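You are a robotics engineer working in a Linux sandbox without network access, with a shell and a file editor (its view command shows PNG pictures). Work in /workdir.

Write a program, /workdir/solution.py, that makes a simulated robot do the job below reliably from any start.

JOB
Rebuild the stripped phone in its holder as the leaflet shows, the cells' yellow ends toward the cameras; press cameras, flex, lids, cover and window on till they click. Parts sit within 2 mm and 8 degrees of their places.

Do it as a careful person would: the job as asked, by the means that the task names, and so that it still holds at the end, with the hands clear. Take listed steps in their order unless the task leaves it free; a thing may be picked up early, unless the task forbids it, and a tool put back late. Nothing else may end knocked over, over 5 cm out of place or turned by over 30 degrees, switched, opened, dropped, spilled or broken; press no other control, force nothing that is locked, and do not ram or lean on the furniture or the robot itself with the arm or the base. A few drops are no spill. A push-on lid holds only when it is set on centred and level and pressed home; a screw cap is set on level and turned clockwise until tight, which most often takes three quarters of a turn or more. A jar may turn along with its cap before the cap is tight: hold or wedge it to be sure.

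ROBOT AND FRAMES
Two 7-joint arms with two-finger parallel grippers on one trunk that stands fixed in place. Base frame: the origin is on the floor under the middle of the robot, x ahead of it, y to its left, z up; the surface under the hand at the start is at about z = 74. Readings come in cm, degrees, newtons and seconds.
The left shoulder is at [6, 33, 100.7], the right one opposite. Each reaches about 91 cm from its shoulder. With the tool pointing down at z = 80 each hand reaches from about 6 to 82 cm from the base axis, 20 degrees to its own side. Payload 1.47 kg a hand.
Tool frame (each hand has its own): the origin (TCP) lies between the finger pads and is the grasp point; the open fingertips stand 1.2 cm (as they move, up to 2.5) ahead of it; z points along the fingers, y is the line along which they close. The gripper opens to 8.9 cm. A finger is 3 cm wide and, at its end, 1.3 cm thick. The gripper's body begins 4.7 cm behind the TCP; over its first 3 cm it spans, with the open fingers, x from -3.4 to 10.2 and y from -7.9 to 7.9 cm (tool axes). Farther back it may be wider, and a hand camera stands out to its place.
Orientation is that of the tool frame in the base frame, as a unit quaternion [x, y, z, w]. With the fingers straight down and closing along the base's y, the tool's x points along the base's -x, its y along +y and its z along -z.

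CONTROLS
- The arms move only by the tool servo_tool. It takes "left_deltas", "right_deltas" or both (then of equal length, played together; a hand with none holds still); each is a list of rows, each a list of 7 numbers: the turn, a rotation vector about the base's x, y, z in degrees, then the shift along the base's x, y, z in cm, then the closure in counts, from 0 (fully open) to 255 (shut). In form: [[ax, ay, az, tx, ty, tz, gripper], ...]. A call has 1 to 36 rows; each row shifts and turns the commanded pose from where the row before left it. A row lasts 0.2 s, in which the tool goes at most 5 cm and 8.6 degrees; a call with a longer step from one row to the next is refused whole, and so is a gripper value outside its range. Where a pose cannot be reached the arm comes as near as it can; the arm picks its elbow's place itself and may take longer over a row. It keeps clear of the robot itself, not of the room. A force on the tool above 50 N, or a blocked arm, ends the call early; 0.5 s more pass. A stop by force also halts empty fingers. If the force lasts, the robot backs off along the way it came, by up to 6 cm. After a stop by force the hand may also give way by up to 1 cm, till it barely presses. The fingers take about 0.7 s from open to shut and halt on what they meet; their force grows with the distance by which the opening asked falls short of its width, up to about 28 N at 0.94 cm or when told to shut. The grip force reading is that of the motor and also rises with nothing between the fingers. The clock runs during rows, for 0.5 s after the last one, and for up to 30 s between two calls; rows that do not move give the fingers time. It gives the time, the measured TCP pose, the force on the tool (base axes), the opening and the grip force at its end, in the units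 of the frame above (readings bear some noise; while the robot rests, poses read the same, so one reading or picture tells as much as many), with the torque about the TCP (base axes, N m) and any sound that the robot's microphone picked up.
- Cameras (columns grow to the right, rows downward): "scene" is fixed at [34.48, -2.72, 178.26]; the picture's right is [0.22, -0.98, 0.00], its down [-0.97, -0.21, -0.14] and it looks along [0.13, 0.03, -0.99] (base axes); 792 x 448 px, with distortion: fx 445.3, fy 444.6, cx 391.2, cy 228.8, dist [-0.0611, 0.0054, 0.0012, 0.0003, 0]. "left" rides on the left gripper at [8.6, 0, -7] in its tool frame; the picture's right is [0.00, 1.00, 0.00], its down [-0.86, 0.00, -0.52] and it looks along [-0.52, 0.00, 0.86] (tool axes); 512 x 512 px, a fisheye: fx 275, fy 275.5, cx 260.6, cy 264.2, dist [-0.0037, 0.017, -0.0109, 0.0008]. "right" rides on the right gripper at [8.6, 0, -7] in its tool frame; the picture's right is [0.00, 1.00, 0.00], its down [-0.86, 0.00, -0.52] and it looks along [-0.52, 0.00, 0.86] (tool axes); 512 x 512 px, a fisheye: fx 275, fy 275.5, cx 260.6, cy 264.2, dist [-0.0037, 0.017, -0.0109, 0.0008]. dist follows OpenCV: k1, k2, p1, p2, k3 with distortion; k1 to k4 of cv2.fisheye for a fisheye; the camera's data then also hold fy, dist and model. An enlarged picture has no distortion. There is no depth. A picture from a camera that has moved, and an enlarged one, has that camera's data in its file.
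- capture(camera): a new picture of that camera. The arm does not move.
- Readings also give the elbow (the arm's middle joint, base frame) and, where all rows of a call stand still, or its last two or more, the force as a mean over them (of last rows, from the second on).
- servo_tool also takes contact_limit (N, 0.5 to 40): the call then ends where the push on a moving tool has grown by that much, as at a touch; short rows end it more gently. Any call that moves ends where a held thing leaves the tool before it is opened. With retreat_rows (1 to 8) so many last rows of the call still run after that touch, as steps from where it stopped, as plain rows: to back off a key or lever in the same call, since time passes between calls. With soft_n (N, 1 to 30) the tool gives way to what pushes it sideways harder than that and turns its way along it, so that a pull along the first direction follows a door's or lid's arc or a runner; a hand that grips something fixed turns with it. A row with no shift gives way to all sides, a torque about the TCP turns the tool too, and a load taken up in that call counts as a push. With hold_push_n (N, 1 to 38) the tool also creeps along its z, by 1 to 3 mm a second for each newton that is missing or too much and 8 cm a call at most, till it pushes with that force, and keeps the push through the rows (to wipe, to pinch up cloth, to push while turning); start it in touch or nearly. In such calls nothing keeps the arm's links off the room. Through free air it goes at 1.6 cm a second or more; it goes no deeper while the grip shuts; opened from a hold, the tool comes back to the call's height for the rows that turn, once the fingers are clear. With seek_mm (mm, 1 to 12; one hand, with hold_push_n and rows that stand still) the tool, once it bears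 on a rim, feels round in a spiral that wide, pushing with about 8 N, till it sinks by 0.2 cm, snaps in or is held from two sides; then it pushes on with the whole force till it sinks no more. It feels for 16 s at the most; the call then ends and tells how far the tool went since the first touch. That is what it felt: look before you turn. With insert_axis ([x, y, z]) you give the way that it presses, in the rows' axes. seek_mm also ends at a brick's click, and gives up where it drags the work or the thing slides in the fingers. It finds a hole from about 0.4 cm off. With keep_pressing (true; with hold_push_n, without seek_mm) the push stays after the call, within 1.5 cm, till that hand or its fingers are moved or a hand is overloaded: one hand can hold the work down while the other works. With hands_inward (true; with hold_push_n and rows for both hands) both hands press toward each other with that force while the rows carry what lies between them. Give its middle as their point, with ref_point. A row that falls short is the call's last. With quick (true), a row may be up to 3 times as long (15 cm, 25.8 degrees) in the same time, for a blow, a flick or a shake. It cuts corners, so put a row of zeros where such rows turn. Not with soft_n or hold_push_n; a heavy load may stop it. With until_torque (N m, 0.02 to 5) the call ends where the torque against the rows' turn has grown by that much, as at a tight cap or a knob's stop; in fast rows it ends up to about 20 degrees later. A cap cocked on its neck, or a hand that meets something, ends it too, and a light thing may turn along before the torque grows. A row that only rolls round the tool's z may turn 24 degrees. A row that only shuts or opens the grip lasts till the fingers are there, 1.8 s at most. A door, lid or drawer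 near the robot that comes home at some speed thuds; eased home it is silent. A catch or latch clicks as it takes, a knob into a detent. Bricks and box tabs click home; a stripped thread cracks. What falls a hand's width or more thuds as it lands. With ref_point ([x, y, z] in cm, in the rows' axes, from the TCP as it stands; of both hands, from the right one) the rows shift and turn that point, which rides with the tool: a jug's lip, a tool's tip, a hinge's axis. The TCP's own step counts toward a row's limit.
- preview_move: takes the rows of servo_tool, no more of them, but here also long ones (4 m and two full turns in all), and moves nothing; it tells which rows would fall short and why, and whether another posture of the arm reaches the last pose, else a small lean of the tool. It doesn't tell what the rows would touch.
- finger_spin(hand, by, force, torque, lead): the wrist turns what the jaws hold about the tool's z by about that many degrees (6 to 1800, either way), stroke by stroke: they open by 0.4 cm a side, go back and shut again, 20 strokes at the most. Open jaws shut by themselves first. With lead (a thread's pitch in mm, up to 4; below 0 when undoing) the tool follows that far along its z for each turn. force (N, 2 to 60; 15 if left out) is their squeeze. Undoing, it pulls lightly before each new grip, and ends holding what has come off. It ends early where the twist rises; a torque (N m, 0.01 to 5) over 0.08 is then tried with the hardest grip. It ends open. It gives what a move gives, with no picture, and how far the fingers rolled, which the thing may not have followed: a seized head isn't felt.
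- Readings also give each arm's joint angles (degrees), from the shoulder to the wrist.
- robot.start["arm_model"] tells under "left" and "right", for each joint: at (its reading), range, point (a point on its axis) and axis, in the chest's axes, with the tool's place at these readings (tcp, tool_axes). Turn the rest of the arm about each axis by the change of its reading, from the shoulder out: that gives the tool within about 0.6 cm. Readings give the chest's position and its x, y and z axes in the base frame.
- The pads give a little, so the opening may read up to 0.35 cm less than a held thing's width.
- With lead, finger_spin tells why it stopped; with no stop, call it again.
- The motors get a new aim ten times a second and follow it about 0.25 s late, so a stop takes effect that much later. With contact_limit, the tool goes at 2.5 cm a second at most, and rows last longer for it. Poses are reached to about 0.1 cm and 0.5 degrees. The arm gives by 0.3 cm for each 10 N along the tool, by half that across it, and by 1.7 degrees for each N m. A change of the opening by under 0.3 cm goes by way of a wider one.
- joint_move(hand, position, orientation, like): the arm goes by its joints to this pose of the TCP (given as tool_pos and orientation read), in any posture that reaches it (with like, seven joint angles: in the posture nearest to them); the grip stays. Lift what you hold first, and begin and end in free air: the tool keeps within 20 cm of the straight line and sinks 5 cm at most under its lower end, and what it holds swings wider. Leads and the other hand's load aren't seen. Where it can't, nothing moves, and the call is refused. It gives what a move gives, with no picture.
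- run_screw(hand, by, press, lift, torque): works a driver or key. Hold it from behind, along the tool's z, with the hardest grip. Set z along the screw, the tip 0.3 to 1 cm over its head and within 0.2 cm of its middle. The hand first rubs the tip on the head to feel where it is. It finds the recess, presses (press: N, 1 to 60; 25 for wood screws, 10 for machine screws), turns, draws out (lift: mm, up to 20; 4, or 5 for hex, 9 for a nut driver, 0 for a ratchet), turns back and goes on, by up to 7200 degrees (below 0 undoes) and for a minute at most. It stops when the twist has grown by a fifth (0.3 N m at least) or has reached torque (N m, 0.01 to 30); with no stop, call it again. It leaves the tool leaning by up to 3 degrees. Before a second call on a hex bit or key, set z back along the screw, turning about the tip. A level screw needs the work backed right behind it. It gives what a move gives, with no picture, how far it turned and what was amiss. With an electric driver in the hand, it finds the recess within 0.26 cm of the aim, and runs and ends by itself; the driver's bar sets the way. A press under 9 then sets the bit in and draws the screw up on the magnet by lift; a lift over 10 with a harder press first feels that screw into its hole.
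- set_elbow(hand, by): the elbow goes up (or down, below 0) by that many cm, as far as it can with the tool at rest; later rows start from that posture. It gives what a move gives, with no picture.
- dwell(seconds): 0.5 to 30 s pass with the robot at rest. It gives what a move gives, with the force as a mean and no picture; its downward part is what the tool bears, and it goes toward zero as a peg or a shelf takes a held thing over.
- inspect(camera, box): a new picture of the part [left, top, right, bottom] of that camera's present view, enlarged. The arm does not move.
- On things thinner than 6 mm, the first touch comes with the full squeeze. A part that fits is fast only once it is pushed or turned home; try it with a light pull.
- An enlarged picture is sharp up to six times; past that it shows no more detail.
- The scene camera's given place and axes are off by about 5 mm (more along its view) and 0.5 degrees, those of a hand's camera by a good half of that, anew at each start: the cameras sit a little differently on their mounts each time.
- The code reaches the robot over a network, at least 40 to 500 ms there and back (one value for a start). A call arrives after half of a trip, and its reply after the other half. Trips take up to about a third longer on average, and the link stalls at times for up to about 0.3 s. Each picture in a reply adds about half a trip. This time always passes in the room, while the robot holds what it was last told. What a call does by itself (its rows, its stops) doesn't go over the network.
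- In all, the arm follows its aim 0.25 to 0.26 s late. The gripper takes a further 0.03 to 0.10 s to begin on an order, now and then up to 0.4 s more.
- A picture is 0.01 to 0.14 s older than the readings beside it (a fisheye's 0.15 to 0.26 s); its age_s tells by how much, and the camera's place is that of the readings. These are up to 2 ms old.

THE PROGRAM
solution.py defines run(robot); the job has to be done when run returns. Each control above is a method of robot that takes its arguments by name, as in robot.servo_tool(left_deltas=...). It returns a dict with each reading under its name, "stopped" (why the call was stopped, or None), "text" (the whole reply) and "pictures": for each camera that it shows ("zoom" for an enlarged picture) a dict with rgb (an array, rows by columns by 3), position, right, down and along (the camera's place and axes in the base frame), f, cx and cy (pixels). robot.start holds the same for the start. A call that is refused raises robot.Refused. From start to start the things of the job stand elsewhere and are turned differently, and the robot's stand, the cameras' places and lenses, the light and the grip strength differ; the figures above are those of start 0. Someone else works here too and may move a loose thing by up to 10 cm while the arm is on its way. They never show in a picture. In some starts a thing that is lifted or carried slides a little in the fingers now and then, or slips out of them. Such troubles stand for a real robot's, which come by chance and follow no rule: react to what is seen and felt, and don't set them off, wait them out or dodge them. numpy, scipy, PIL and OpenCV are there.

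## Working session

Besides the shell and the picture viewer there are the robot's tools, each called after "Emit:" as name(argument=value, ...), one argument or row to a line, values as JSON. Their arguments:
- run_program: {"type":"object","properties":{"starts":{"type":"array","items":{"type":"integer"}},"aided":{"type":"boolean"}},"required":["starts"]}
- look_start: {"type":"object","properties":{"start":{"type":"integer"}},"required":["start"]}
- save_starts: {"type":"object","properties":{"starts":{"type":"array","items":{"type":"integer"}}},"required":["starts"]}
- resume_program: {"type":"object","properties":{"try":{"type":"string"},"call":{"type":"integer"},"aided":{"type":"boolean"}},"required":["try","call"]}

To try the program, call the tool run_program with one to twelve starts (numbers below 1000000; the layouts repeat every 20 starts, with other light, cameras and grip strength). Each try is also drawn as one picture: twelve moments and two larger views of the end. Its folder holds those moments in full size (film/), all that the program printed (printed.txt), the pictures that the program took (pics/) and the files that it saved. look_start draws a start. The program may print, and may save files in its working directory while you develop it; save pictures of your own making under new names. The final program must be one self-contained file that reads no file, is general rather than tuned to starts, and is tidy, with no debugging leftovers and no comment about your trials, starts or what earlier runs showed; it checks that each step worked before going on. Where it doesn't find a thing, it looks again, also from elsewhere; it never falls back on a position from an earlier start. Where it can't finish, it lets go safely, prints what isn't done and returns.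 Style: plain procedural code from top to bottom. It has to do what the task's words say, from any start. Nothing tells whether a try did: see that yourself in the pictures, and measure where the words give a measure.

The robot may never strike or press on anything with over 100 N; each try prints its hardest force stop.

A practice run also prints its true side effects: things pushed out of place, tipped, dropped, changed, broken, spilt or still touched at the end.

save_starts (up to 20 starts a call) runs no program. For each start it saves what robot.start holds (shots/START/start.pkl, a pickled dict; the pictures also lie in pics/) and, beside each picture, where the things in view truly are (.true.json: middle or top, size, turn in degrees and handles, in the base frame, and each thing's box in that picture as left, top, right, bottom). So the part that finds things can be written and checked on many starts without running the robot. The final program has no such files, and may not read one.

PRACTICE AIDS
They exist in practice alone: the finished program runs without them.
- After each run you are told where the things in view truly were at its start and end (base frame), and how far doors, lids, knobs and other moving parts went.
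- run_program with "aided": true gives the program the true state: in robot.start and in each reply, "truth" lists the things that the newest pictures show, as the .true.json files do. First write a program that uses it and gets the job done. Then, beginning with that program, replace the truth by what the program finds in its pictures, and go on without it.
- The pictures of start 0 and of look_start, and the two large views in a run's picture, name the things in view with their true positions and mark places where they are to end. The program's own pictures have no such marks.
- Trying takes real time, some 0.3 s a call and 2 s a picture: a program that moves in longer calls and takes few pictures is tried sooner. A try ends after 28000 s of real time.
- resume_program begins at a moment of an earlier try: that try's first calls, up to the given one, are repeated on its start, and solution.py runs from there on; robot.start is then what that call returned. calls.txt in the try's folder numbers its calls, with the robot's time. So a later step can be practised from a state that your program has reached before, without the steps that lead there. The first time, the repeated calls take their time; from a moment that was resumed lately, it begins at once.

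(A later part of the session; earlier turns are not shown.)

```bash
cd /workdir && cat build.sh && wc -l src/*.py && diff -ru tmp/src_033 src
```

```text
#!/bin/bash
# build.sh            -> final program
# build.sh dev [x.py] -> with tape, overrides and traces
cd /workdir
if [ "$1" = dev ]; then shift; cat src/*.py "$@" tape.py traces.py > solution.py; [ -n "$RESUME" ] && echo "RESUME = $RESUME" >> solution.py; else cat src/*.py > solution.py; fi
python3 -m py_compile solution.py && wc -l solution.py
    16 src/a_head.py
   145 src/b_shapes.py
   236 src/c_geometry.py
    99 src/d_fit.py
   173 src/e_search.py
   235 src/f_arm.py
   469 src/g_look.py
   381 src/h_handle.py
   115 src/i_place.py
   185 src/j_run.py
  2054 total
diff -ru tmp/src_033/b_shapes.py src/b_shapes.py
--- tmp/src_033/b_shapes.py	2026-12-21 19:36:17.763279902 +0000
+++ src/b_shapes.py	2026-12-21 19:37:43.306717594 +0000
@@ -69,17 +69,19 @@
         (0, 5.8, 2.6, 3.0, 0, 0.3, 1.1, "sky")],
 }
 
-# What more there is to see of a part that lies upside down.
+# What more there is to see of a part that has fallen over.
 UNDERSIDES = {
-    "flex": [(x, 0, 0.55, 0.9, 0, 0.05, 0.5, "black") for x in (-3.425, 3.425)],
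-    "speaker lid": [(0, 0, 1.94, 1.44, 0, 0.4, 0.4, "silver")],
-    "copper lid": [(0, 0, 1.44, 1.94, 0, 0.435, 0.435, "copper")],
-    "cover": [(0, 0, 12.48, 5.58, 0.3, 0.92, 0.92, "teal")],
+    "flex upside down": [(x, 0, 0.55, 0.9, 0, 0.05, 0.5, "black") for x in (-3.425, 3.425)],
+    "flex on its side": [(0.25, y, 0.45, 0.55, 0, 0.05, 0.95, "black") for y in (-3.425, 3.425)],
+    "speaker lid upside down": [(0, 0, 1.94, 1.44, 0, 0.4, 0.4, "silver")],
+    "copper lid upside down": [(0, 0, 1.44, 1.94, 0, 0.435, 0.435, "copper")],
+    "cover upside down": [(0, 0, 12.48, 5.58, 0.3, 0.92, 0.92, "teal")],
 }
 
 # The turn after which a thing looks and fits the same, where that is not half a turn.
 SYMMETRY = {"cell": 360, "usb board": 360, "main board": 360, "cover": 360, "holder": 360, "rest": 360,
-            "front camera": 90, "zoom camera": 90, "wide camera": 90, "motor": 1, "motor upside down": 1}
+            "front camera": 90, "zoom camera": 90, "wide camera": 90, "motor": 1, "motor upside down": 1,
+            "flex on its side": 360}
 
 # The shades of each colour, from shadow to glare, in a picture balanced on the table's colour.
 TABLE_COLOUR = np.array([165.0, 150.0, 120.0])
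diff -ru tmp/src_033/c_geometry.py src/c_geometry.py
--- tmp/src_033/c_geometry.py	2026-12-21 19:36:17.763458366 +0000
+++ src/c_geometry.py	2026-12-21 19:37:43.307608867 +0000
@@ -217,10 +217,10 @@
 
 def fallen_shapes(part):
     """The shapes of a part as it may lie after a fall, by their names."""
-    shapes = {part + " upside down": turned_shape(SHAPES[part], turn((180, 0, 0))) + UNDERSIDES.get(part, [])}
+    shapes = {part + " upside down": turned_shape(SHAPES[part], turn((180, 0, 0)))}
     for yaw, face in ((0, "end"), (90, "side"))[period_of(part) <= 90:]:
         shapes[f"{part} on its {face}"] = turned_shape(SHAPES[part], turn((0, -90, 0)) @ turn(UP * yaw))
-    return {name: blocks for name, blocks in shapes.items() if blocks[0][6] < 2.5}
+    return {name: blocks + UNDERSIDES.get(name, []) for name, blocks in shapes.items() if blocks[0][6] < 2.5}
 
 
 FALLEN = {part: fallen_shapes(part) for part, _ in SEATS.values()}
diff -ru tmp/src_033/g_look.py src/g_look.py
--- tmp/src_033/g_look.py	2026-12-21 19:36:17.764032845 +0000
+++ src/g_look.py	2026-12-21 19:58:12.635302649 +0000
@@ -7,6 +7,7 @@
 
 OVERVIEW_BOX, FINGERS_BOX = (130, 40, 390, 300), (112, 140, 412, 440)
 SURVEY_RADIUS = 11.5
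+DRAB = ("black", "silver", "white")     # colours that the holder has too
 RASTER = np.moveaxis(np.mgrid[-8.2:8.2:0.05, -5.3:5.3:0.05, 0.4:0.5][..., 0], 0, -1)
 
 
@@ -416,8 +417,8 @@
     if len(fits) > 1 or fits[part][1] < 0.78 or not is_flat(job, fits[part][0]) or crowded(job, thing):
         views += second_view(job, hand, views[0], middle, radius)
         fits = {name: lying_anyhow(job, views, name, middle, guess, change) for name, (guess, _) in fits.items()}
-    names = [name for name, (pose, score) in fits.items()
-             if score > (0.45 if name == part else 0.65) and not is_another(job, views, name, pose, score)]
+    least = {name: 0.45 if name == part else 0.65 if SHAPES[name][0][7] in DRAB else 0.53 for name in fits}
+    names = [name for name, (pose, score) in fits.items() if score > least[name] and not is_another(job, views, name, pose, score)]
     if not names:
         forget(job, thing)
         return False
diff -ru tmp/src_033/h_handle.py src/h_handle.py
--- tmp/src_033/h_handle.py	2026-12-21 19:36:17.763892623 +0000
+++ src/h_handle.py	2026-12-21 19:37:43.308611919 +0000
@@ -222,14 +222,14 @@
 
 
 def bring_tips(job, choices):
-    """Bring a hand's shut fingertips over the best of the choices, each a cost and a pose for
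-    the tips. Gives the hand and its pose there, as a list; empty if no hand gets there."""
-    poses = [(cost, shifted(tips, UP * tip_drop(0))) for cost, tips in choices]
-    plan = cheapest(dict(cost=cost + strain(job, hand, pose), hand=hand, pose=pose) for cost, pose in poses for hand in job["hands"])
+    """Bring a hand's shut fingertips over the best of the choices, each a cost and a pose for the
+    tips. Gives that choice with its hand and the hand's pose, as a list; empty if no hand gets there."""
+    plans = [dict(choice, hand=hand, pose=shifted(choice["tips"], UP * tip_drop(0))) for choice in choices for hand in job["hands"]]
+    plan = cheapest(dict(plan, cost=plan["cost"] + strain(job, plan["hand"], plan["pose"])) for plan in plans)
     if plan is None or travel(job, plan["hand"], above(job, plan["pose"])):
         return []
     move(job, plan["hand"], width=0, rest=0)
-    return [(plan["hand"], plan["pose"])]
+    return [plan]
 
 
 def press(job, spot, solids, force, drag=NONE):
@@ -240,10 +240,12 @@
         for offset in grid((0, -0.5, 0.5, -1, 1, -1.5, 1.5), (0, -0.6, 0.6, -1.2, 1.2)):
             tips = spot @ pose_at(NONE, yaw) @ pose_at(offset)
             room = tips[2, 3] - top_under(apply(tips, prints), solids, 0.0)
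-            choices.append((max(0.15 - room, 0) * 4 + 0.05 * np.linalg.norm(offset) + 0.5 * (np.abs(offset).max() > 1.1), tips))
-    for hand, pose in bring_tips(job, choices):
-        move(job, hand, shifted(pose, UP * 1.2), step=0.5, rest=0, contact_limit=force)
-        move(job, hand, shifted(pose, -UP * (0.5 + force / 30)), step=0.1, contact_limit=force)
+            cost = max(0.15 - room, 0) * 4 + 0.05 * np.linalg.norm(offset) + 0.5 * (np.abs(offset).max() > 1.1)
+            choices.append(dict(cost=cost, tips=tips))
+    for plan in bring_tips(job, choices):
+        hand = plan["hand"]
+        move(job, hand, shifted(plan["pose"], UP * 1.2), step=0.5, rest=0, contact_limit=force)
+        move(job, hand, shifted(plan["pose"], -UP * (0.5 + force / 30)), step=0.1, contact_limit=force)
         if drag.any():
             move(job, hand, shifted(hand["aim"], drag + 0.05 * unit(drag)), step=0.04, wait=3, rest=3, hold_push_n=force)
             move(job, hand, shifted(hand["aim"], UP * 0.5), step=0.05, rest=0)
@@ -251,15 +253,25 @@
 
 
 def push(job, thing, solids, way):
-    """Push the thing along the way with the side of the shut fingertips, held just above the solids."""
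-    behind = ((middle_of(thing) - footprint(thing, 0.0)) @ way).max() + 2.0
-    start = pose_at(middle_of(thing) - way * behind, np.degrees(np.arctan2(way[1], way[0])))
-    swept = apply(start, grid(np.arange(-1.7, 5.2, 0.3), np.linspace(-1.7, 1.7, 12)))
-    start = at_height(start, top_under(swept, solids, table_level(job)) + 0.2)
-    for hand, pose in bring_tips(job, [(0, start @ pose_at(NONE, yaw)) for yaw in (0, 90, 180, 270)]):
-        move(job, hand, pose, step=0.3, contact_limit=3)
-        move(job, hand, shifted(hand["aim"], 3.5 * way), step=0.2, contact_limit=8)
-        move(job, hand, shifted(hand["aim"], -0.5 * way), rest=0)
+    """Push the thing by its upper edge with the side of the shut fingertips, as nearly along the
+    way as lets them pass over the solids."""
+    _, _, length, width, radius, _, top, _ = SHAPES[thing["name"]][0]
+    rim = apply(thing["pose"], [point + UP * top for point, _ in outline(length, width, radius, 0.3)])
+    swept, choices = grid(np.arange(-1.7, 5.2, 0.3), np.linspace(-1.7, 1.7, 12)), []
+    for veer in range(-90, 91, 30):
+        lane = pose_at(middle_of(thing) * (1, 1, 0), np.degrees(np.arctan2(way[1], way[0])) + veer)
+        ahead, across, heights = apply(inverse(lane), rim).T
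+        for aside in (0, across.min(), across.max()):
+            first = np.where(np.abs(across - 0.8 * aside) < 1.3, ahead, np.inf).argmin()
+            tips = lane @ pose_at((ahead[first] - 2.0, 0.8 * aside, heights[first] - 0.35))
+            lift = max(top_under(apply(tips, swept), solids, table_level(job)) + 0.2 - tips[2, 3], 0)
+            cost = 4 * lift + abs(veer) / 150 + 0.1 * bool(aside)
+            choices += [dict(cost=cost, tips=tips @ pose_at(UP * lift, yaw), way=lane[:3, 0]) for yaw in (0, 90, 180, 270)]
+    for plan in bring_tips(job, choices):
+        hand = plan["hand"]
+        move(job, hand, plan["pose"], step=0.3, contact_limit=3)
+        move(job, hand, shifted(hand["aim"], 3.5 * plan["way"]), step=0.2, contact_limit=8)
+        move(job, hand, shifted(hand["aim"], -0.5 * plan["way"]), rest=0)
         rise(job, hand)
 
 
@@ -349,17 +361,21 @@
 
 
 def roll_over(job, thing):
-    """Roll the thing onto its next face; where there is no room for that, move it to where there is."""
+    """Roll the thing onto its next face; where there is no room for that, move it to where there
+    is. What is too long to be held by its ends is pushed over."""
     name, solids = thing["name"], obstacles(job, thing)
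     plan = plan_rolling(job, name, thing["pose"], [(pose, half + 0.2) for pose, half in solids]) if thing["flat"] else None
-    if plan is None:
+    if plan:
+        hand = plan["hand"]
+        if take(job, thing, plan) is not None:
+            move(job, hand, above(job, hand["aim"]), step=1.0, rest=0)
+            if not lean_to(job, hand, above(job, plan["end"])):
+                lower(job, hand, plan["end"][2, 3])
+        let_go(job, hand)
+    elif SHAPES[name][0][3] > 6 and thing["flat"]:
+        push(job, thing, solids, thing["pose"][:3, 0])
+    else:
         solids = [(pose, half + (1.2, 1.2, 0.2)) for pose, half in solids]
-        return set_aside(job, thing, suits=lambda pose: plan_rolling(job, name, pose, solids))
-    hand = plan["hand"]
-    if take(job, thing, plan) is not None:
-        move(job, hand, above(job, hand["aim"]), step=1.0, rest=0)
-        if not lean_to(job, hand, above(job, plan["end"])):
-            lower(job, hand, plan["end"][2, 3])
-    let_go(job, hand)
+        return set_aside(job, thing, suits=lambda pose: SHAPES[name][0][3] > 6 or plan_rolling(job, name, pose, solids))
     forget(job, thing)
     look_for(job, part_of(thing), middle_of(thing))
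```

```bash
cd /workdir && cat src/a_head.py src/b_shapes.py
```

```text
"""Rebuild the stripped phone in its holder.

The hand cameras find the holder and the parts by matching shape models to the pictures. Each part
is gripped by its upper edge, lined up with its seat in pictures that show both, set down, pressed
where the job asks for it, and looked at again before the next one is fetched.

Lengths are in cm and angles in degrees. A pose is a 4 x 4 matrix. The phone's own frame has its
origin in the middle of its floor, x toward the cameras and z up.
"""
from functools import cache

import cv2
import numpy as np
from scipy import ndimage, sparse
from scipy.spatial.transform import Rotation

# ---------------------------------------------------------------------------------------------
# What the things look like
# ---------------------------------------------------------------------------------------------

# A shape is a list of blocks: (x, y, length, width, corner radius, foot, top, colour). A block
# whose foot is at its top is a print. The first block is the body.
SHAPES = {
    "cell": [
        (0, 0, 5.4, 2.4, 0, 0.02, 0.55, "black"),
        (2.295, 0, 0.8, 2.4, 0, 0.55, 0.55, "yellow")],
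    "front camera": [
        (0, 0, 0.9, 0.9, 0, 0.03, 0.5, "gold"),
        (0, 0, 0.68, 0.68, 0.34, 0.5, 0.5, "ring"),
        (0, 0, 0.556, 0.556, 0.278, 0.5, 0.5, "glass"),
        (0, 0, 0.2, 0.2, 0.1, 0.5, 0.5, "lens")],
    "earpiece": [
        (0, 0, 0.8, 1.6, 0, 0.025, 0.5, "white"),
        (0, 0, 0.3, 1.1, 0, 0.5, 0.5, "black")],
    "usb board": [
        (0, 0, 1.9, 1.9, 0, 0, 0.15, "blue"),
        (0.65, -0.15, 0.4, 0.9, 0, 0.15, 0.15, "gold"),
        (-0.5, 0, 0.88, 0.98, 0.12, 0.15, 0.5, "silver")],
    "main board": [
        (0, 0, 2.6, 3.2, 0, 0, 0.15, "green"),
        (-1.0, 0.95, 0.4, 0.9, 0, 0.15, 0.15, "gold"),
        (0.2, -0.3, 1.38, 1.88, 0, 0.15, 0.545, "silver"),
        (0.2, -0.3, 1.2, 1.7, 0, 0.545, 0.545, "green"),
        (0.2, -0.05, 0.9, 0.9, 0, 0.545, 0.545, "black"),
        (0.2, -0.83, 0.7, 0.4, 0, 0.545, 0.545, "black")],
    "zoom camera": [
        (0, 0, 1.2, 1.2, 0, 0.03, 0.7, "silver"),
        (0, 0, 0.91, 0.91, 0.455, 0.7, 0.7, "ring"),
        (0, 0, 0.744, 0.744, 0.372, 0.7, 0.7, "glass"),
        (0, 0, 0.27, 0.27, 0.135, 0.7, 0.7, "lens")],
    "wide camera": [
        (0, 0, 1.5, 1.5, 0, 0, 0.7, "black"),
        (0, 0, 1.136, 1.136, 0.568, 0.7, 0.7, "ring"),
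        (0, 0, 0.93, 0.93, 0.465, 0.7, 0.7, "glass"),
        (0, 0, 0.34, 0.34, 0.17, 0.7, 0.7, "lens")],
    "motor": [
        (0, 0, 1.1, 1.1, 0.55, 0.035, 0.5, "silver"),
        (0, 0, 0.6, 0.6, 0.3, 0.5, 0.5, "gold")],
    "loudspeaker": [
        (0, 0, 1.9, 1.4, 0, 0, 0.5, "black"),
        (0, 0, 1.41, 1.0, 0, 0.5, 0.5, "red")],
    "flex": [
        (0, 0, 7.4, 1.0, 0, 0.5, 0.55, "orange")],
    "speaker lid": [
        (0, 0, 2.2, 1.7, 0.12, 0, 0.4, "silver"),
        *[(0.239 * k, 0, 0.097, 0.995, 0, 0.4, 0.4, "black") for k in range(-3, 4)]],
    "copper lid": [
        (0, 0, 1.7, 2.2, 0.12, 0.015, 0.45, "copper")],
    "cover": [
        (0, 0, 12.8, 5.9, 0.55, 0.03, 0.95, "teal"),
        (4.44, 1.81, 3.39, 1.68, 0, 0.95, 0.95, None)],
    "window": [
        (0, 0, 3.76, 2.08, 0.4, 0, 0.4, "black"),
        *[(x, 0, d, d, d / 2, 0.4, 0.4, colour) for x in (-0.85, 0.85)
          for d, colour in ((1.196, "ring"), (0.978, "glass"), (0.36, "lens"))]],
    "holder": [
        (0, 0, 16.0, 9.6, 0.1, -2.6, -1.55, "grey"),
        *[(x, 0, 1.05, 3.37, 0, -1.55, -0.2, "black") for x in (-6.97, 6.97)],
        (0, 0, 12.79, 5.89, 0.53, -0.15, 0, "grey"),
        *[(x, y, 0.526, 0.526, 0.263, -0.125, -0.12, "silver") for x in (-7, 7) for y in (-1, 1)]],
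    "rest": [
        (0, 0, 5.0, 16.0, 0, 0, 0.3, "sky"),
        (0, -5.8, 3.6, 1.8, 0, 0.3, 1.1, "sky"),
        (0, 0, 3.0, 2.6, 0, 0.3, 1.1, "sky"),
        (0, 5.8, 2.6, 3.0, 0, 0.3, 1.1, "sky")],
}

# What more there is to see of a part that has fallen over.
UNDERSIDES = {
    "flex upside down": [(x, 0, 0.55, 0.9, 0, 0.05, 0.5, "black") for x in (-3.425, 3.425)],
    "flex on its side": [(0.25, y, 0.45, 0.55, 0, 0.05, 0.95, "black") for y in (-3.425, 3.425)],
    "speaker lid upside down": [(0, 0, 1.94, 1.44, 0, 0.4, 0.4, "silver")],
    "copper lid upside down": [(0, 0, 1.44, 1.94, 0, 0.435, 0.435, "copper")],
    "cover upside down": [(0, 0, 12.48, 5.58, 0.3, 0.92, 0.92, "teal")],
}

# The turn after which a thing looks and fits the same, where that is not half a turn.
SYMMETRY = {"cell": 360, "usb board": 360, "main board": 360, "cover": 360, "holder": 360, "rest": 360,
            "front camera": 90, "zoom camera": 90, "wide camera": 90, "motor": 1, "motor upside down": 1,
            "flex on its side": 360}

# The shades of each colour, from shadow to glare, in a picture balanced on the table's colour.
TABLE_COLOUR = np.array([165.0, 150.0, 120.0])
COLOURS = {
    "black": ((35, 34, 32), (105, 105, 103)),
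    "glass": ((30, 29, 27), (200, 198, 188)),
    "lens": ((45, 53, 92), (65, 75, 117), (130, 134, 152), (200, 200, 203)),
    "ring": ((80, 79, 75), (225, 226, 222)),
    "grey": ((90, 95, 100), (200, 200, 205)),
    "silver": ((155, 152, 142), (255, 255, 250)),
    "white": ((185, 182, 170), (255, 252, 238)),
    "yellow": ((195, 160, 40), (216, 181, 45), (240, 215, 115)),
    "gold": ((150, 112, 30), (215, 172, 55), (230, 220, 120), (235, 237, 195)),
    "copper": ((155, 100, 55), (218, 160, 98), (225, 212, 158)),
    "orange": ((180, 100, 36), (220, 123, 43), (210, 155, 115)),
    "red": ((150, 45, 38), (200, 63, 54), (205, 110, 104)),
    "green": ((42, 90, 52), (55, 120, 68), (112, 143, 113)),
    "blue": ((40, 68, 125), (52, 86, 155), (100, 118, 160)),
    "teal": ((18, 62, 60), (42, 108, 104), (62, 155, 150), (110, 170, 165), (83, 116, 109), (49, 98, 95)),
    "sky": ((65, 115, 165), (100, 155, 210)),
    "table": ((115, 104, 83), (205, 187, 150)),
}

# Pockets in the phone's floor: x, y, length, width. Their walls have a lead-in.
POCKETS = {
    "left cell": (-0.95, 1.375, 5.46, 2.46),
    "right cell": (-0.95, -1.375, 5.46, 2.46),
    "front camera": (5.55, -2.05, 0.96, 0.96),
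    "earpiece": (5.6, -0.2, 0.86, 1.66),
    "usb board": (-5.05, 0.15, 1.96, 1.96),
    "main board": (3.45, -0.95, 2.66, 3.26),
    "zoom camera": (3.55, 1.82, 1.26, 1.26),
    "wide camera": (5.25, 1.82, 1.56, 1.56),
    "motor": (-5.2, 2.0, 1.16, 1.16),
    "loudspeaker": (-5.05, -1.85, 1.96, 1.46),
}
WALL_UPRIGHT, WALL_TOP, WALL_LEAD = 0.137, 0.212, 0.12
FLOOR_HEIGHT = 2.6      # of the phone's floor over the table

# The leaflet's steps in their order: the part, and where its foot is to be.
SEATS = {
    "left cell": ("cell", (-0.95, 1.375, 0.02)),
    "right cell": ("cell", (-0.95, -1.375, 0.02)),
    **{name: (name, (*POCKETS[name][:2], 0.02)) for name in (
        "front camera", "earpiece", "usb board", "main board", "zoom camera", "wide camera", "motor", "loudspeaker")},
    "flex": ("flex", (-0.975, 0, 0.15)),
    "speaker lid": ("speaker lid", (-5.05, -1.85, 0.28)),
    "copper lid": ("copper lid", (3.65, -1.25, 0.18)),
    "cover": ("cover", (0, 0, 0)),
    "window": ("window", (4.44, 1.81, 0.87)),
}
CLICKING = ("front camera", "zoom camera", "wide camera", "flex", "speaker lid", "copper lid", "cover", "window")

# Beside the holder's shape, the fingers must clear the pockets' walls and the tabs that fix it.
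FIXTURES = [(0, 0, 12.8, 5.9, 0, 0, WALL_TOP, None), (0, 0, 2.4, 14.4, 0, -2.6, -2.3, None),
            (0, 0, 0.9, 12.9, 0, -2.6, -1.9, None)]

UP = np.array([0.0, 0.0, 1.0])
NONE = np.zeros(3)
```

```bash
cd /workdir && cat src/c_geometry.py src/d_fit.py src/e_search.py
```

```text
# ---------------------------------------------------------------------------------------------
# Geometry
# ---------------------------------------------------------------------------------------------

def turn(vector):
    """The rotation matrix of a rotation vector in degrees."""
    return Rotation.from_rotvec(np.asarray(vector, float), degrees=True).as_matrix()


def turn_of(matrix):
    return Rotation.from_matrix(matrix[:3, :3]).as_rotvec(degrees=True)


def pose_at(place, yaw=0.0, axes=None):
    pose = np.eye(4)
    pose[:3, :3] = turn(UP * yaw) if axes is None else axes
    pose[:3, 3] = place
    return pose


def shifted(pose, by):
    return pose_at(pose[:3, 3] + by, axes=pose[:3, :3])


def inverse(pose):
    return np.linalg.inv(pose)


def apply(pose, points):
    return np.asarray(points, float) @ pose[:3, :3].T + pose[:3, 3]


def yaw_of(pose):
    return np.degrees(np.arctan2(pose[1, 0] - pose[0, 1], pose[0, 0] + pose[1, 1]))


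def tilt_of(pose):
    return np.degrees(np.arccos(np.clip(pose[2, 2], -1, 1)))


def wrap(angle, period=360.0):
    return (angle + period / 2) % period - period / 2


def unit(vectors):
    return vectors / (np.linalg.norm(vectors, axis=-1, keepdims=True) + 1e-12)


def outline(length, width, radius, step):
    """Points round a rectangle with rounded corners, each with its outward normal."""
    for k in range(4):
        out = turn(UP * 90 * k)[:, 0]
        along = np.cross(UP, out)
        reach, run = (length / 2, width / 2 - radius) if k % 2 == 0 else (width / 2, length / 2 - radius)
        count = int(round(2 * run / step))
        for i in range(count):
            yield out * reach + along * run * ((2 * i + 1) / count - 1), out
        count = int(round(radius * np.pi / 2 / step))
        for i in range(count):
            normal = turn(UP * 90 * (i + 0.5) / count) @ out
            yield out * (reach - radius) + along * run + normal * radius, normal


def depth_in(block, points):
    """How far each point lies inside the block's outline; below zero outside it."""
    x, y, length, width, radius = block[:5]
    over = np.abs(np.asarray(points)[..., :2] - (x, y)) - (length / 2 - radius, width / 2 - radius)
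    return radius - np.linalg.norm(np.maximum(over, 0), axis=-1) - np.minimum(over.max(-1), 0)


def edges_of(blocks, step):
    """Samples of a shape's edges, as an array [sample, field, xyz]. The fields: the point, its
    tangent, its outward normal, a face that must look toward the camera for the edge to show, one
    that must look away, and the change of colour outward where that is known."""
    rows = []
    for index, (x, y, length, width, radius, foot, top, colour) in enumerate(blocks):
        middle = np.array([x, y, 0.0])
        for point, out in outline(length, width, radius, min(step, max(length, width) / 3)):
            point, along = point + middle, np.cross(UP, out)
            under = [b for b in blocks[:index] if depth_in(b, point + 0.02 * out) > 0]
            change = NONE
            if foot == top and not under:
                continue
            if foot == top and colour and {colour, under[-1][7]} & {"black", "glass", "green", "blue"}:
                change = unit(np.subtract(COLOURS[under[-1][7]][0], COLOURS[colour][0]))
            rows.append([point + UP * top, along, out, UP, NONE, change])
            if top - foot > 0.2:
                rows.append([point + UP * foot, along, out, out, NONE, NONE])
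        if top - foot > 0.2 and radius == 0:
            for sx, sy in ((1, 1), (1, -1), (-1, 1), (-1, -1)):
                a, b = np.array([sx, 0.0, 0.0]), np.array([0.0, sy, 0.0])
                corner = middle + a * length / 2 + b * width / 2
                for z in np.arange(foot + step / 2, top, step):
                    rows.append([corner + UP * z, UP, b, a, b, NONE])
                    rows.append([corner + UP * z, UP, a, b, a, NONE])
    return np.array(rows)


def wall_edges(pocket):
    """Where the dark walls of an empty pocket meet its bright floor, seen from any side."""
    x, y, length, width = pocket
    darker = -unit(np.ones(3))
    rows = []
    for point, out in outline(length, width, 0, 0.2):
        along = np.cross(UP, out)
        if abs(point @ along) > abs(along @ (length, width, 0)) / 2 - 0.15:
            continue
        point = point + (x, y, 0)
        lead = UP * WALL_LEAD - out * (WALL_TOP - WALL_UPRIGHT)
        rows.append([point, along, out, -out, NONE, darker])
        rows.append([point + UP * WALL_UPRIGHT, along, out, lead, -out, darker])
        rows.append([point + UP * WALL_TOP + out * WALL_LEAD, along, out, UP, lead, darker])
    return np.array(rows)


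def moved_edges(edges, pose):
    edges = edges.copy()
    edges[:, :5] = edges[:, :5] @ pose[:3, :3].T
    edges[:, 0] += pose[:3, 3]
    return edges


def solids_of(blocks, pose, grow=0.0):
    """The blocks that have a height, as boxes: each a pose and half sizes."""
    return [(pose @ pose_at((x, y, (foot + top) / 2)),
             np.array([length - 0.6 * radius, width - 0.6 * radius, top - foot]) / 2 + grow)
            for x, y, length, width, radius, foot, top, _ in blocks if top > foot]


def passage(solid, points, rays):
    """Where the ray from each point enters the box and where it leaves, in lengths of the ray."""
    pose, half = solid
    start, rays = (points - pose[:3, 3]) @ pose[:3, :3], rays @ pose[:3, :3] + 1e-9
    low, high = (-half - start) / rays, (half - start) / rays
    return np.minimum(low, high).max(-1), np.maximum(low, high).min(-1)


def hidden(points, eye, solids):
    """Which of the points lie behind one of the boxes as seen from the eye."""
    behind = np.zeros(len(points), bool)
    for solid in solids:
        enter, leave = passage(solid, points, eye - points)
        behind |= np.maximum(enter, 0) < leave
    return behind


def top_under(points, solids, table):
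    """The height of the highest box, or else of the table, at all the points together."""
    points = points * (1, 1, 0)
    middle = points.mean(0)
    spread_, top = np.linalg.norm(points - middle, axis=1).max(), table
    for pose, half in solids:
        if np.linalg.norm(pose[:2, 3] - middle[:2]) < spread_ + np.linalg.norm(half):
            enter, leave = passage((pose, half), points, UP)
            top = leave[enter < leave].max(initial=top)
    return top


def grid(xs, ys):
    return np.array([(x, y, 0.0) for x in xs for y in ys])


def spots_of(blocks, size):
    """Points well inside the patches of a shape's upper side, and the colour of each."""
    points, colours = [], []
    for index, block in enumerate(blocks):
        x, y, length, width, _, _, top, colour = block
        share = np.linspace(-0.5, 0.5, 25)
        grid = np.array([(x + a * length, y + b * width, top) for a in share for b in share])
        over = [other for k, other in enumerate(blocks) if (other[6], k) > (top, index)]
        room = np.min([depth_in(block, grid)] + [-depth_in(other, grid) for other in over], axis=0)
        grid = grid[room >= min(0.75 * room.max(), size / 12)]
        if colour in (None, "ring") or room.max() < (0.045 if index else 0):
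            continue
        chosen = [grid[0]]
        while len(chosen) < 20:
            gaps = np.linalg.norm(grid[:, None] - chosen, axis=2).min(1)
            if gaps.max() < size / 10:
                break
            chosen.append(grid[gaps.argmax()])
        points += chosen
        colours += [list(COLOURS).index(colour)] * len(chosen)
    return np.array(points), np.array(colours)


def model_of(blocks, body):
    """What the search needs of a shape, sampled as finely as suits the upright body."""
    size = min(np.sqrt(body[2] * body[3]), 5.0)
    points, colours = spots_of(blocks, size)
    return dict(blocks=blocks, size=size, radius=np.hypot(*blocks[0][2:4]) / 2,
                height=max(b[6] for b in blocks), edges=edges_of(blocks, min(size / 10, 0.3)),
                spots=points, colours=colours)


def wheel_edges(thickness, diameter):
    """The edges of a disc that stands on its rim."""
    face = edges_of([(0, 0, diameter, diameter, diameter / 2, -thickness / 2, thickness / 2, None)], 0.11)
    rows = [[out * diameter / 2 + UP * z, UP, out, turn(UP * way) @ out, turn(-UP * way) @ out, NONE]
            for out in turn(np.arange(0, 360, 20)[:, None] * UP)[:, 0] for way in (10, -10) for z in (-0.15, -0.05, 0.05, 0.15)]
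    edges = np.concatenate([face, moved_edges(face, pose_at(NONE, axes=turn((180, 0, 0)))), rows])
    return moved_edges(edges, pose_at(UP * diameter / 2, axes=turn((0, 90, 0))))


def period_of(name):
    return SYMMETRY.get(name, 180)


def turned_shape(blocks, axes):
    """The solid blocks of a shape as they stand once it is turned onto another face."""
    solid = [block for block in blocks if block[6] > block[5]]
    middles = np.array([(x, y, (foot + top) / 2) for x, y, _, _, _, foot, top, _ in solid]) @ axes.T
    sizes = np.abs(np.array([(length, width, top - foot) for _, _, length, width, _, foot, top, _ in solid]) @ axes.T)
    middles -= (*middles[0, :2], (middles - sizes / 2)[:, 2].min())
    return [(x, y, length, width, block[4] * round(abs(axes[2, 2])), z - height / 2, z + height / 2, block[7])
            for block, (x, y, z), (length, width, height) in zip(solid, middles.round(3), sizes.round(3))]


def fallen_shapes(part):
    """The shapes of a part as it may lie after a fall, by their names."""
    shapes = {part + " upside down": turned_shape(SHAPES[part], turn((180, 0, 0)))}
    for yaw, face in ((0, "end"), (90, "side"))[period_of(part) <= 90:]:
        shapes[f"{part} on its {face}"] = turned_shape(SHAPES[part], turn((0, -90, 0)) @ turn(UP * yaw))
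    return {name: blocks + UNDERSIDES.get(name, []) for name, blocks in shapes.items() if blocks[0][6] < 2.5}


FALLEN = {part: fallen_shapes(part) for part, _ in SEATS.values()}
SHAPES.update(shape for shapes in FALLEN.values() for shape in shapes.items())
PART_OF = {name: part for part, shapes in FALLEN.items() for name in (part, *shapes)}
MODELS = {name: model_of(blocks, SHAPES[PART_OF.get(name, name)][0]) for name, blocks in SHAPES.items()}
MODELS["motor on its side"]["edges"] = wheel_edges(*SHAPES["motor on its side"][0][2:4])
WALLS = {seat: wall_edges(pocket) for seat, pocket in POCKETS.items()}
FLOOR_EDGES = edges_of(SHAPES["holder"][3:], 0.15)
HOLDER_EDGES = np.concatenate([edges_of(SHAPES["holder"][:3], 0.5), FLOOR_EDGES])
MODELS["holder"]["edges"] = np.concatenate([MODELS["holder"]["edges"], *WALLS.values()])


# ---------------------------------------------------------------------------------------------
# Measuring a pose in a picture
# ---------------------------------------------------------------------------------------------
# A view is a dict: rgb (balanced on the table's colour), the camera's pose, f, the centre, the
# hand's pose, and boxes round its fingers.

FINE = np.array([0.15, 0.1, 0.06, 0.04, 0.03])      # how far to look for an edge, round by round


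def project(view, points):
    """The pixels of the points, and how many pixels a cm is there."""
    local = (np.asarray(points, float) - view["pose"][:3, 3]) @ view["pose"][:3, :3]
    scale = view["f"] / np.maximum(local[..., 2], 1e-3)
    return local[..., :2] * scale[..., None] + view["centre"], scale


def in_picture(view, pixels, margin=2):
    return ((pixels > margin) & (pixels < np.array(view["rgb"].shape[1::-1]) - 1 - margin)).all(-1)


def sample(image, pixels):
    pixels = pixels.astype(np.float32)
    return cv2.remap(image, pixels[..., 0], pixels[..., 1], cv2.INTER_LINEAR, borderMode=cv2.BORDER_REPLICATE)


def visible_edges(view, edges, pose, blocks, solids):
    """Those of a thing's edge samples that the view shows when the thing is at the pose."""
    placed = moved_edges(edges, pose)
    eye = view["pose"][:3, 3]
    sight = unit(eye - placed[:, 0])
    shown = ((placed[:, 3] * sight).sum(1) > 0.03) & ((placed[:, 4] * sight).sum(1) <= 0)
    shown &= in_picture(view, project(view, placed[:, 0])[0], 4)
    shown[shown] = ~hidden(placed[shown, 0], eye, solids_of(blocks, pose, -0.02) + view["fingers"] + list(solids))
    return edges[shown]


def find_edges(view, placed, reach):
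    """Look across each edge sample, up to reach cm, for the picture's edge. Gives the pixels
    found, the directions looked along and the strength of what was found."""
    pixels, scale = project(view, placed[:, 0])
    along = unit(project(view, placed[:, 0] + 0.01 * placed[:, 1])[0] - pixels)
    across = along[:, ::-1] * (1, -1)
    across *= np.sign(((project(view, placed[:, 0] + 0.01 * placed[:, 2])[0] - pixels) * across).sum(1))[:, None]
    span = max(reach * np.median(scale), 2.0)
    step = max(0.5, span / 14)
    offsets = np.arange(-int(span / step) - 2, int(span / step) + 3) * step
    line = pixels[:, None] + offsets[:, None] * across[:, None]
    side = along[:, None] * np.clip(0.02 * np.median(scale), 0.6, 2.0)
    profile = sum(sample(view["rgb"], line + k * side) for k in (-1, 0, 1)) / 3
    slope = ndimage.gaussian_filter1d(profile, max(0.8, 0.8 / step), axis=1, order=1, mode="nearest") / step
    known = np.abs(placed[:, 5]).sum(1) > 0
    strength = np.where(known[:, None], (slope * placed[:, None, 5]).sum(2), np.linalg.norm(slope, axis=2))
    peak = (strength[:, 1:-1] >= strength[:, :-2]) & (strength[:, 1:-1] > strength[:, 2:])
    merit = peak * np.sqrt(np.maximum(strength[:, 1:-1], 0)) * np.exp(-0.7 * (offsets[1:-1] / span) ** 2)
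    best, row = merit.argmax(1) + 1, np.arange(len(placed))
    a, b, c = strength[row, best - 1], strength[row, best], strength[row, best + 1]
    offset = offsets[best] + step * np.clip((a - c) / (2 * (a - 2 * b + c) - 1e-9), -0.5, 0.5)
    return pixels + offset[:, None] * across, across, np.where(merit.max(1) > 0, b * max(step, 1.0), 0)


def pull_of(view, shown, pose, edge, reach, faint):
    """What a view's edges ask of the pose, as normal equations, and how well each sample agrees."""
    found, across, strength = edge
    points = apply(pose, shown[:, 0])
    pixels, scale = project(view, points)
    miss = ((found - pixels) * across).sum(1) / scale
    back = -((pixels - view["centre"]) * across).sum(1) / view["f"]
    pull = np.c_[across, back] @ view["pose"][:3, :3].T
    slopes = np.c_[pull, np.radians(np.cross(points - pose[:3, 3], pull))]
    trust, spread = strength ** 2 / (strength ** 2 + faint ** 2), np.maximum(reach / 3, 0.4 / scale)
    weight = trust / (1 + (miss / spread) ** 2) * 20 / len(shown) / np.maximum(spread / 2, 0.01) ** 2
    agreement = trust * np.exp(-0.5 * (miss / np.maximum(0.025, 0.8 / scale)) ** 2)
    return slopes.T * weight @ slopes, slopes.T @ (weight * miss), agreement.mean()


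def fit(views, edges, blocks, pose, doubt, reaches, solids=(), prior=None, faint=3.0):
    """Move the pose till the edges lie on those of the views. doubt is how far it may be from the
    prior: three lengths and three angles, in the base's axes. An edge as weak as faint counts
    half. Gives the pose and the share of the visible edges that the views bear out."""
    prior, stiff, share = pose if prior is None else prior, 1 / np.square(doubt), 0.0
    for reach in reaches:
        shown = [(view, visible_edges(view, edges, pose, blocks, solids)) for view in views]
        shown = [(view, own, find_edges(view, moved_edges(own, pose), reach)) for view, own in shown if len(own) >= 8]
        if not shown:
            return pose, 0.0
        for _ in range(3):
            matrices, vectors, shares = zip(*(pull_of(view, own, pose, edge, reach, faint) for view, own, edge in shown))
            off = np.r_[prior[:3, 3] - pose[:3, 3], turn_of(prior @ inverse(pose))]
            change = np.linalg.solve(sum(matrices) + np.diag(stiff), sum(vectors) + stiff * off)
            pose, share = pose_at(pose[:3, 3] + change[:3], axes=turn(change[3:]) @ pose[:3, :3]), np.mean(shares)
    return pose, share


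def fit_among(views, edges, blocks, pose, doubt, solids, shifts):
    """Fit where other edges run close by: from each of the shifts, and keep the best."""
    fits = [fit(views, edges, blocks, shifted(pose, shift), doubt, FINE[1:4], solids, pose, faint=10.0) for shift in shifts]
    return fit(views, edges, blocks, max(fits, key=lambda found: found[1])[0], doubt, FINE[2:], solids, pose)


# ---------------------------------------------------------------------------------------------
# Finding a thing in a picture
# ---------------------------------------------------------------------------------------------

DIRECTIONS = 8          # of edges, over half a turn
GLOSSY = ("glass", "lens", "gold")


def colour_table():
    """How well each of 32 x 32 x 32 colours goes with each named colour."""
    def opponent(rgb):
        light = np.mean(rgb, axis=-1) + 40.0
        red, green, blue = np.moveaxis(np.asarray(rgb, float), -1, 0)
        return np.stack([np.log(light) / 0.16, (red - green) / light / 0.085, ((red + green) / 2 - blue) / light / 0.11], -1)

    cube = opponent(np.moveaxis(np.mgrid[4:256:8, 4:256:8, 4:256:8], 0, -1).reshape(-1, 3))
    table = []
    for name, shades in COLOURS.items():
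        line = opponent(np.concatenate([np.linspace(a, b, 12) for a, b in zip(shades, shades[1:])]))
        usual = np.linspace(1.25, 0.5 if name in GLOSSY else 1.0, len(line)).clip(0, 1)
        table.append(np.max([w / (1 + np.square(cube - shade).sum(1) / 3) ** 2 for w, shade in zip(usual, line)], axis=0))
    return np.round(255 * np.array(table)).astype(np.uint8)


LIKENESS = colour_table()


def colour_index(rgb):
    level = np.clip(rgb, 0, 255).astype(np.int32) >> 3
    return (level[..., 0] << 10) + (level[..., 1] << 5) + level[..., 2]


def on_plane(view, pixels, z):
    """Where the rays through the pixels meet the level z."""
    flat = (np.asarray(pixels, float) - view["centre"]) / view["f"]
    rays = np.concatenate([flat, np.ones_like(flat[..., :1])], -1) @ view["pose"][:3, :3].T
    eye = view["pose"][:3, 3]
    return eye + rays * (z - eye[2]) / np.minimum(rays[..., 2:], -0.2)


def plan_of(view, z, low, high):
    """A rectangle of the level z as seen from straight above: its edges and its colours."""
    middle = np.r_[(low + high) / 2, z]
    scale = project(view, middle)[1]
    pitch = 0.05 if scale > 10 else 0.1
    size = np.maximum(((high - low) / pitch).astype(int), 8)
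    corners = np.array([(0, 0), (1, 0), (1, 1), (0, 1)]) * size
    pixels = project(view, np.c_[low + corners * pitch, np.full(4, z)])[0]
    warp = cv2.getPerspectiveTransform(pixels.astype(np.float32), corners[:, ::-1].astype(np.float32))
    shape = (int(size[1]), int(size[0]))
    soft = cv2.GaussianBlur(view["rgb"], (0, 0), max(0.35 * pitch * scale, 0.3))
    rgb = cv2.warpPerspective(soft, warp, shape, borderMode=cv2.BORDER_REPLICATE)
    seen = cv2.warpPerspective(np.ones(soft.shape[:2], np.uint8), warp, shape, flags=cv2.INTER_NEAREST)
    dx, dy = (cv2.Sobel(rgb, cv2.CV_32F, a, 1 - a, scale=1 / 8) for a in (0, 1))
    xx, yy, xy = (np.einsum("ijk,ijk->ij", a, b) for a, b in ((dx, dx), (dy, dy), (dx, dy)))
    power = (xx + yy) * np.float32(max(1.0, 1 / (pitch * scale)) ** 2)
    heading = (cv2.phase(xx - yy, 2 * xy) * np.float32(256 / (2 * np.pi))).astype(np.uint8)
    return dict(view=view, corner=np.r_[low, z], middle=middle, pitch=pitch, seen=seen, heading=heading,
                strong=(255 * power / (power + 120)).astype(np.uint8) * seen, colour=colour_index(rgb), layers={})


def plan_round(view, middle, half):
    return plan_of(view, middle[2], middle[:2] - half, middle[:2] + half)


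def busy_plans(view, z, low, high):
    """A plan for each patch within the bounds that shows more than bare table."""
    soft = cv2.GaussianBlur(view["rgb"], (0, 0), 1.0)
    rough = cv2.morphologyEx(soft, cv2.MORPH_GRADIENT, np.ones((3, 3), np.uint8)).max(2) > 16
    _, labels = cv2.connectedComponents(cv2.dilate(rough.astype(np.uint8), np.ones((7, 7), np.uint8)))
    for index, window in enumerate(ndimage.find_objects(labels)):
        pixels = np.argwhere(labels[window] == index + 1)[::5, ::-1] + (window[1].start, window[0].start)
        places = on_plane(view, pixels, z)[:, :2]
        places = places[((places > low) & (places < high)).all(1)]
        if len(places) > 20:
            yield plan_of(view, z, places.min(0) - 0.4, places.max(0) + 0.4)


def layer_of(plan, factor, index):
    """One direction of edges, or one colour, on a coarser grid; each cell holds the best near it."""
    if (factor, index) not in plan["layers"]:
        if index < DIRECTIONS:
            suits = np.maximum(np.cos(2 * np.pi * (np.arange(256) / 256 - index / DIRECTIONS)), 0) ** 2
            layer = cv2.multiply(plan["strong"], cv2.LUT(plan["heading"], (255 * suits).astype(np.uint8)), scale=1 / 255)
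        else:
            layer = LIKENESS[index - DIRECTIONS].take(plan["colour"]) * plan["seen"]
        wide = 1 + (factor * 3 // 4 if index < DIRECTIONS else factor // 2) * 2
        layer = cv2.dilate(cv2.blur(layer, (1 + factor // 8 * 2,) * 2), np.ones((wide, wide), np.uint8))
        plan["layers"][factor, index] = cv2.blur(layer, (factor + 1, factor + 1))[::factor, ::factor].copy()
    return plan["layers"][factor, index]


def guesses(name, tilts, step):
    """Orientations to try for a thing."""
    period = period_of(name)
    yaws = np.linspace(0, period, int(np.ceil(period / step)), endpoint=False)
    leans = [(tilt * np.cos(a), tilt * np.sin(a), 0) for tilt in tilts
             for a in np.linspace(0, 2 * np.pi, 1 + int(2.2 * np.sqrt(tilt)), endpoint=False)]
    return (turn(leans)[:, None] @ turn(yaws[:, None] * UP)).reshape(-1, 3, 3)


def templates(model, axes, sight, pitch, margin, shape):
    """For each orientation, the cells of the maps where the thing's edges and colours would show
    when its top's middle is at a given cell. Gives the cells' offsets and a sparse weighting."""
    edges, top = model["edges"], UP * model["height"]

    def flatten(points):
        points = np.einsum("tij,mj->tmi", axes, points)
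        return (points - sight * points[..., 2:] / sight[2])[..., :2]

    tangents = flatten(edges[:, 1])
    direction = np.round((np.arctan2(tangents[..., 1], tangents[..., 0]) / np.pi + 0.5) * DIRECTIONS) % DIRECTIONS
    facing = np.einsum("tij,i->tj", axes, sight)
    shown = (facing @ edges[:, 3].T > 0.2) & (facing @ edges[:, 4].T <= 0)
    _, colours, counts = np.unique(model["colours"], return_inverse=True, return_counts=True)
    by_colour = 1 / counts[colours] / len(counts)
    cells = np.round(flatten(np.r_[edges[:, 0], model["spots"]] - top) / pitch).clip(-margin, margin)
    layer = np.c_[direction, np.tile(colours + DIRECTIONS, (len(axes), 1))]
    offsets = ((layer * shape[1] + cells[..., 0]) * shape[2] + cells[..., 1]).astype(int)
    weights = np.c_[shown / (shown.sum(1, keepdims=True) + 1e-9), np.tile(by_colour, (len(axes), 1))]
    weights *= facing[:, 2:] > 0.3
    rows = 2 * np.arange(len(axes))[:, None] + (np.arange(offsets.shape[1]) >= len(edges))
    used, columns = np.unique(offsets, return_inverse=True)
    return used, sparse.csr_matrix((weights.ravel().astype(np.float32), (rows.ravel(), columns.ravel())))


def rough_poses(plan, name, tilts=(0,), count=3):
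    """The best few matches of a thing's model in the plan, each with its merit."""
    model = MODELS[name]
    factor = 2 ** int(np.clip(np.log2(model["size"] / 9 / plan["pitch"]), 1, 4))
    pitch = plan["pitch"] * factor
    margin = int(model["radius"] * 1.6 / pitch) + 2
    near = np.ones((int(2 * model["radius"] / pitch) | 1,) * 2, np.uint8)
    colours = [layer_of(plan, factor, DIRECTIONS + c) for c in np.unique(model["colours"])]
    likely = np.all([cv2.dilate(layer, near) > 60 for layer in colours], axis=0)
    if not likely.any() or np.hypot(*likely.shape) * pitch < 1.5 * model["radius"]:
        return []
    maps = np.array([layer_of(plan, factor, k) for k in range(DIRECTIONS)] + colours)
    cells = np.argwhere(likely & (cv2.blur(maps[:DIRECTIONS].max(0), near.shape) > 25))
    if not len(cells):
        return []
    maps = np.pad(maps, ((0, 0), (margin, margin), (margin, margin))) / np.float32(255)
    axes = guesses(name, tilts, min(12.0, np.degrees(1.4 * pitch / model["radius"])))
    sight = unit(plan["view"]["pose"][:3, 3] - plan["middle"])
    used, weighting = templates(model, axes, sight, pitch, margin, maps.shape)
    starts = (cells[:, 0] + margin) * maps.shape[2] + cells[:, 1] + margin
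    merit, which = [], []
    for chunk in np.array_split(starts, 1 + len(starts) * len(used) // 300000):
        sums = weighting @ maps.ravel()[used[:, None] + chunk]
        both = sums[0::2] * sums[1::2]
        merit.append(both.max(0))
        which.append(both.argmax(0))
    merit, which = np.concatenate(merit), np.concatenate(which)
    found = []
    while len(found) < count and merit.max() > 0.2:
        best = merit.argmax()
        top = plan["corner"] + np.r_[cells[best] * pitch, 0]
        found.append((merit[best], pose_at(top - axes[which[best]][:, 2] * model["height"], axes=axes[which[best]])))
        merit[np.linalg.norm(cells - cells[best], axis=1) * pitch < 0.3 * model["size"]] = 0
    return found


def colour_match(view, model, pose, solids=()):
    """How well the picture's colours go with the thing's, from 0 to 1."""
    points = apply(pose, model["spots"])
    pixels = project(view, points)[0]
    solids = solids_of(model["blocks"], pose, -0.02) + view["fingers"] + list(solids)
    shown = in_picture(view, pixels) & ~hidden(points, view["pose"][:3, 3], solids)
    like = LIKENESS[model["colours"], colour_index(sample(view["rgb"], pixels[None])[0])] / 255
    each = [like[shown & (model["colours"] == c)].mean() for c in np.unique(model["colours"][shown])]
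    return np.prod(each) ** (1 / len(each)) if each else 0.0
```

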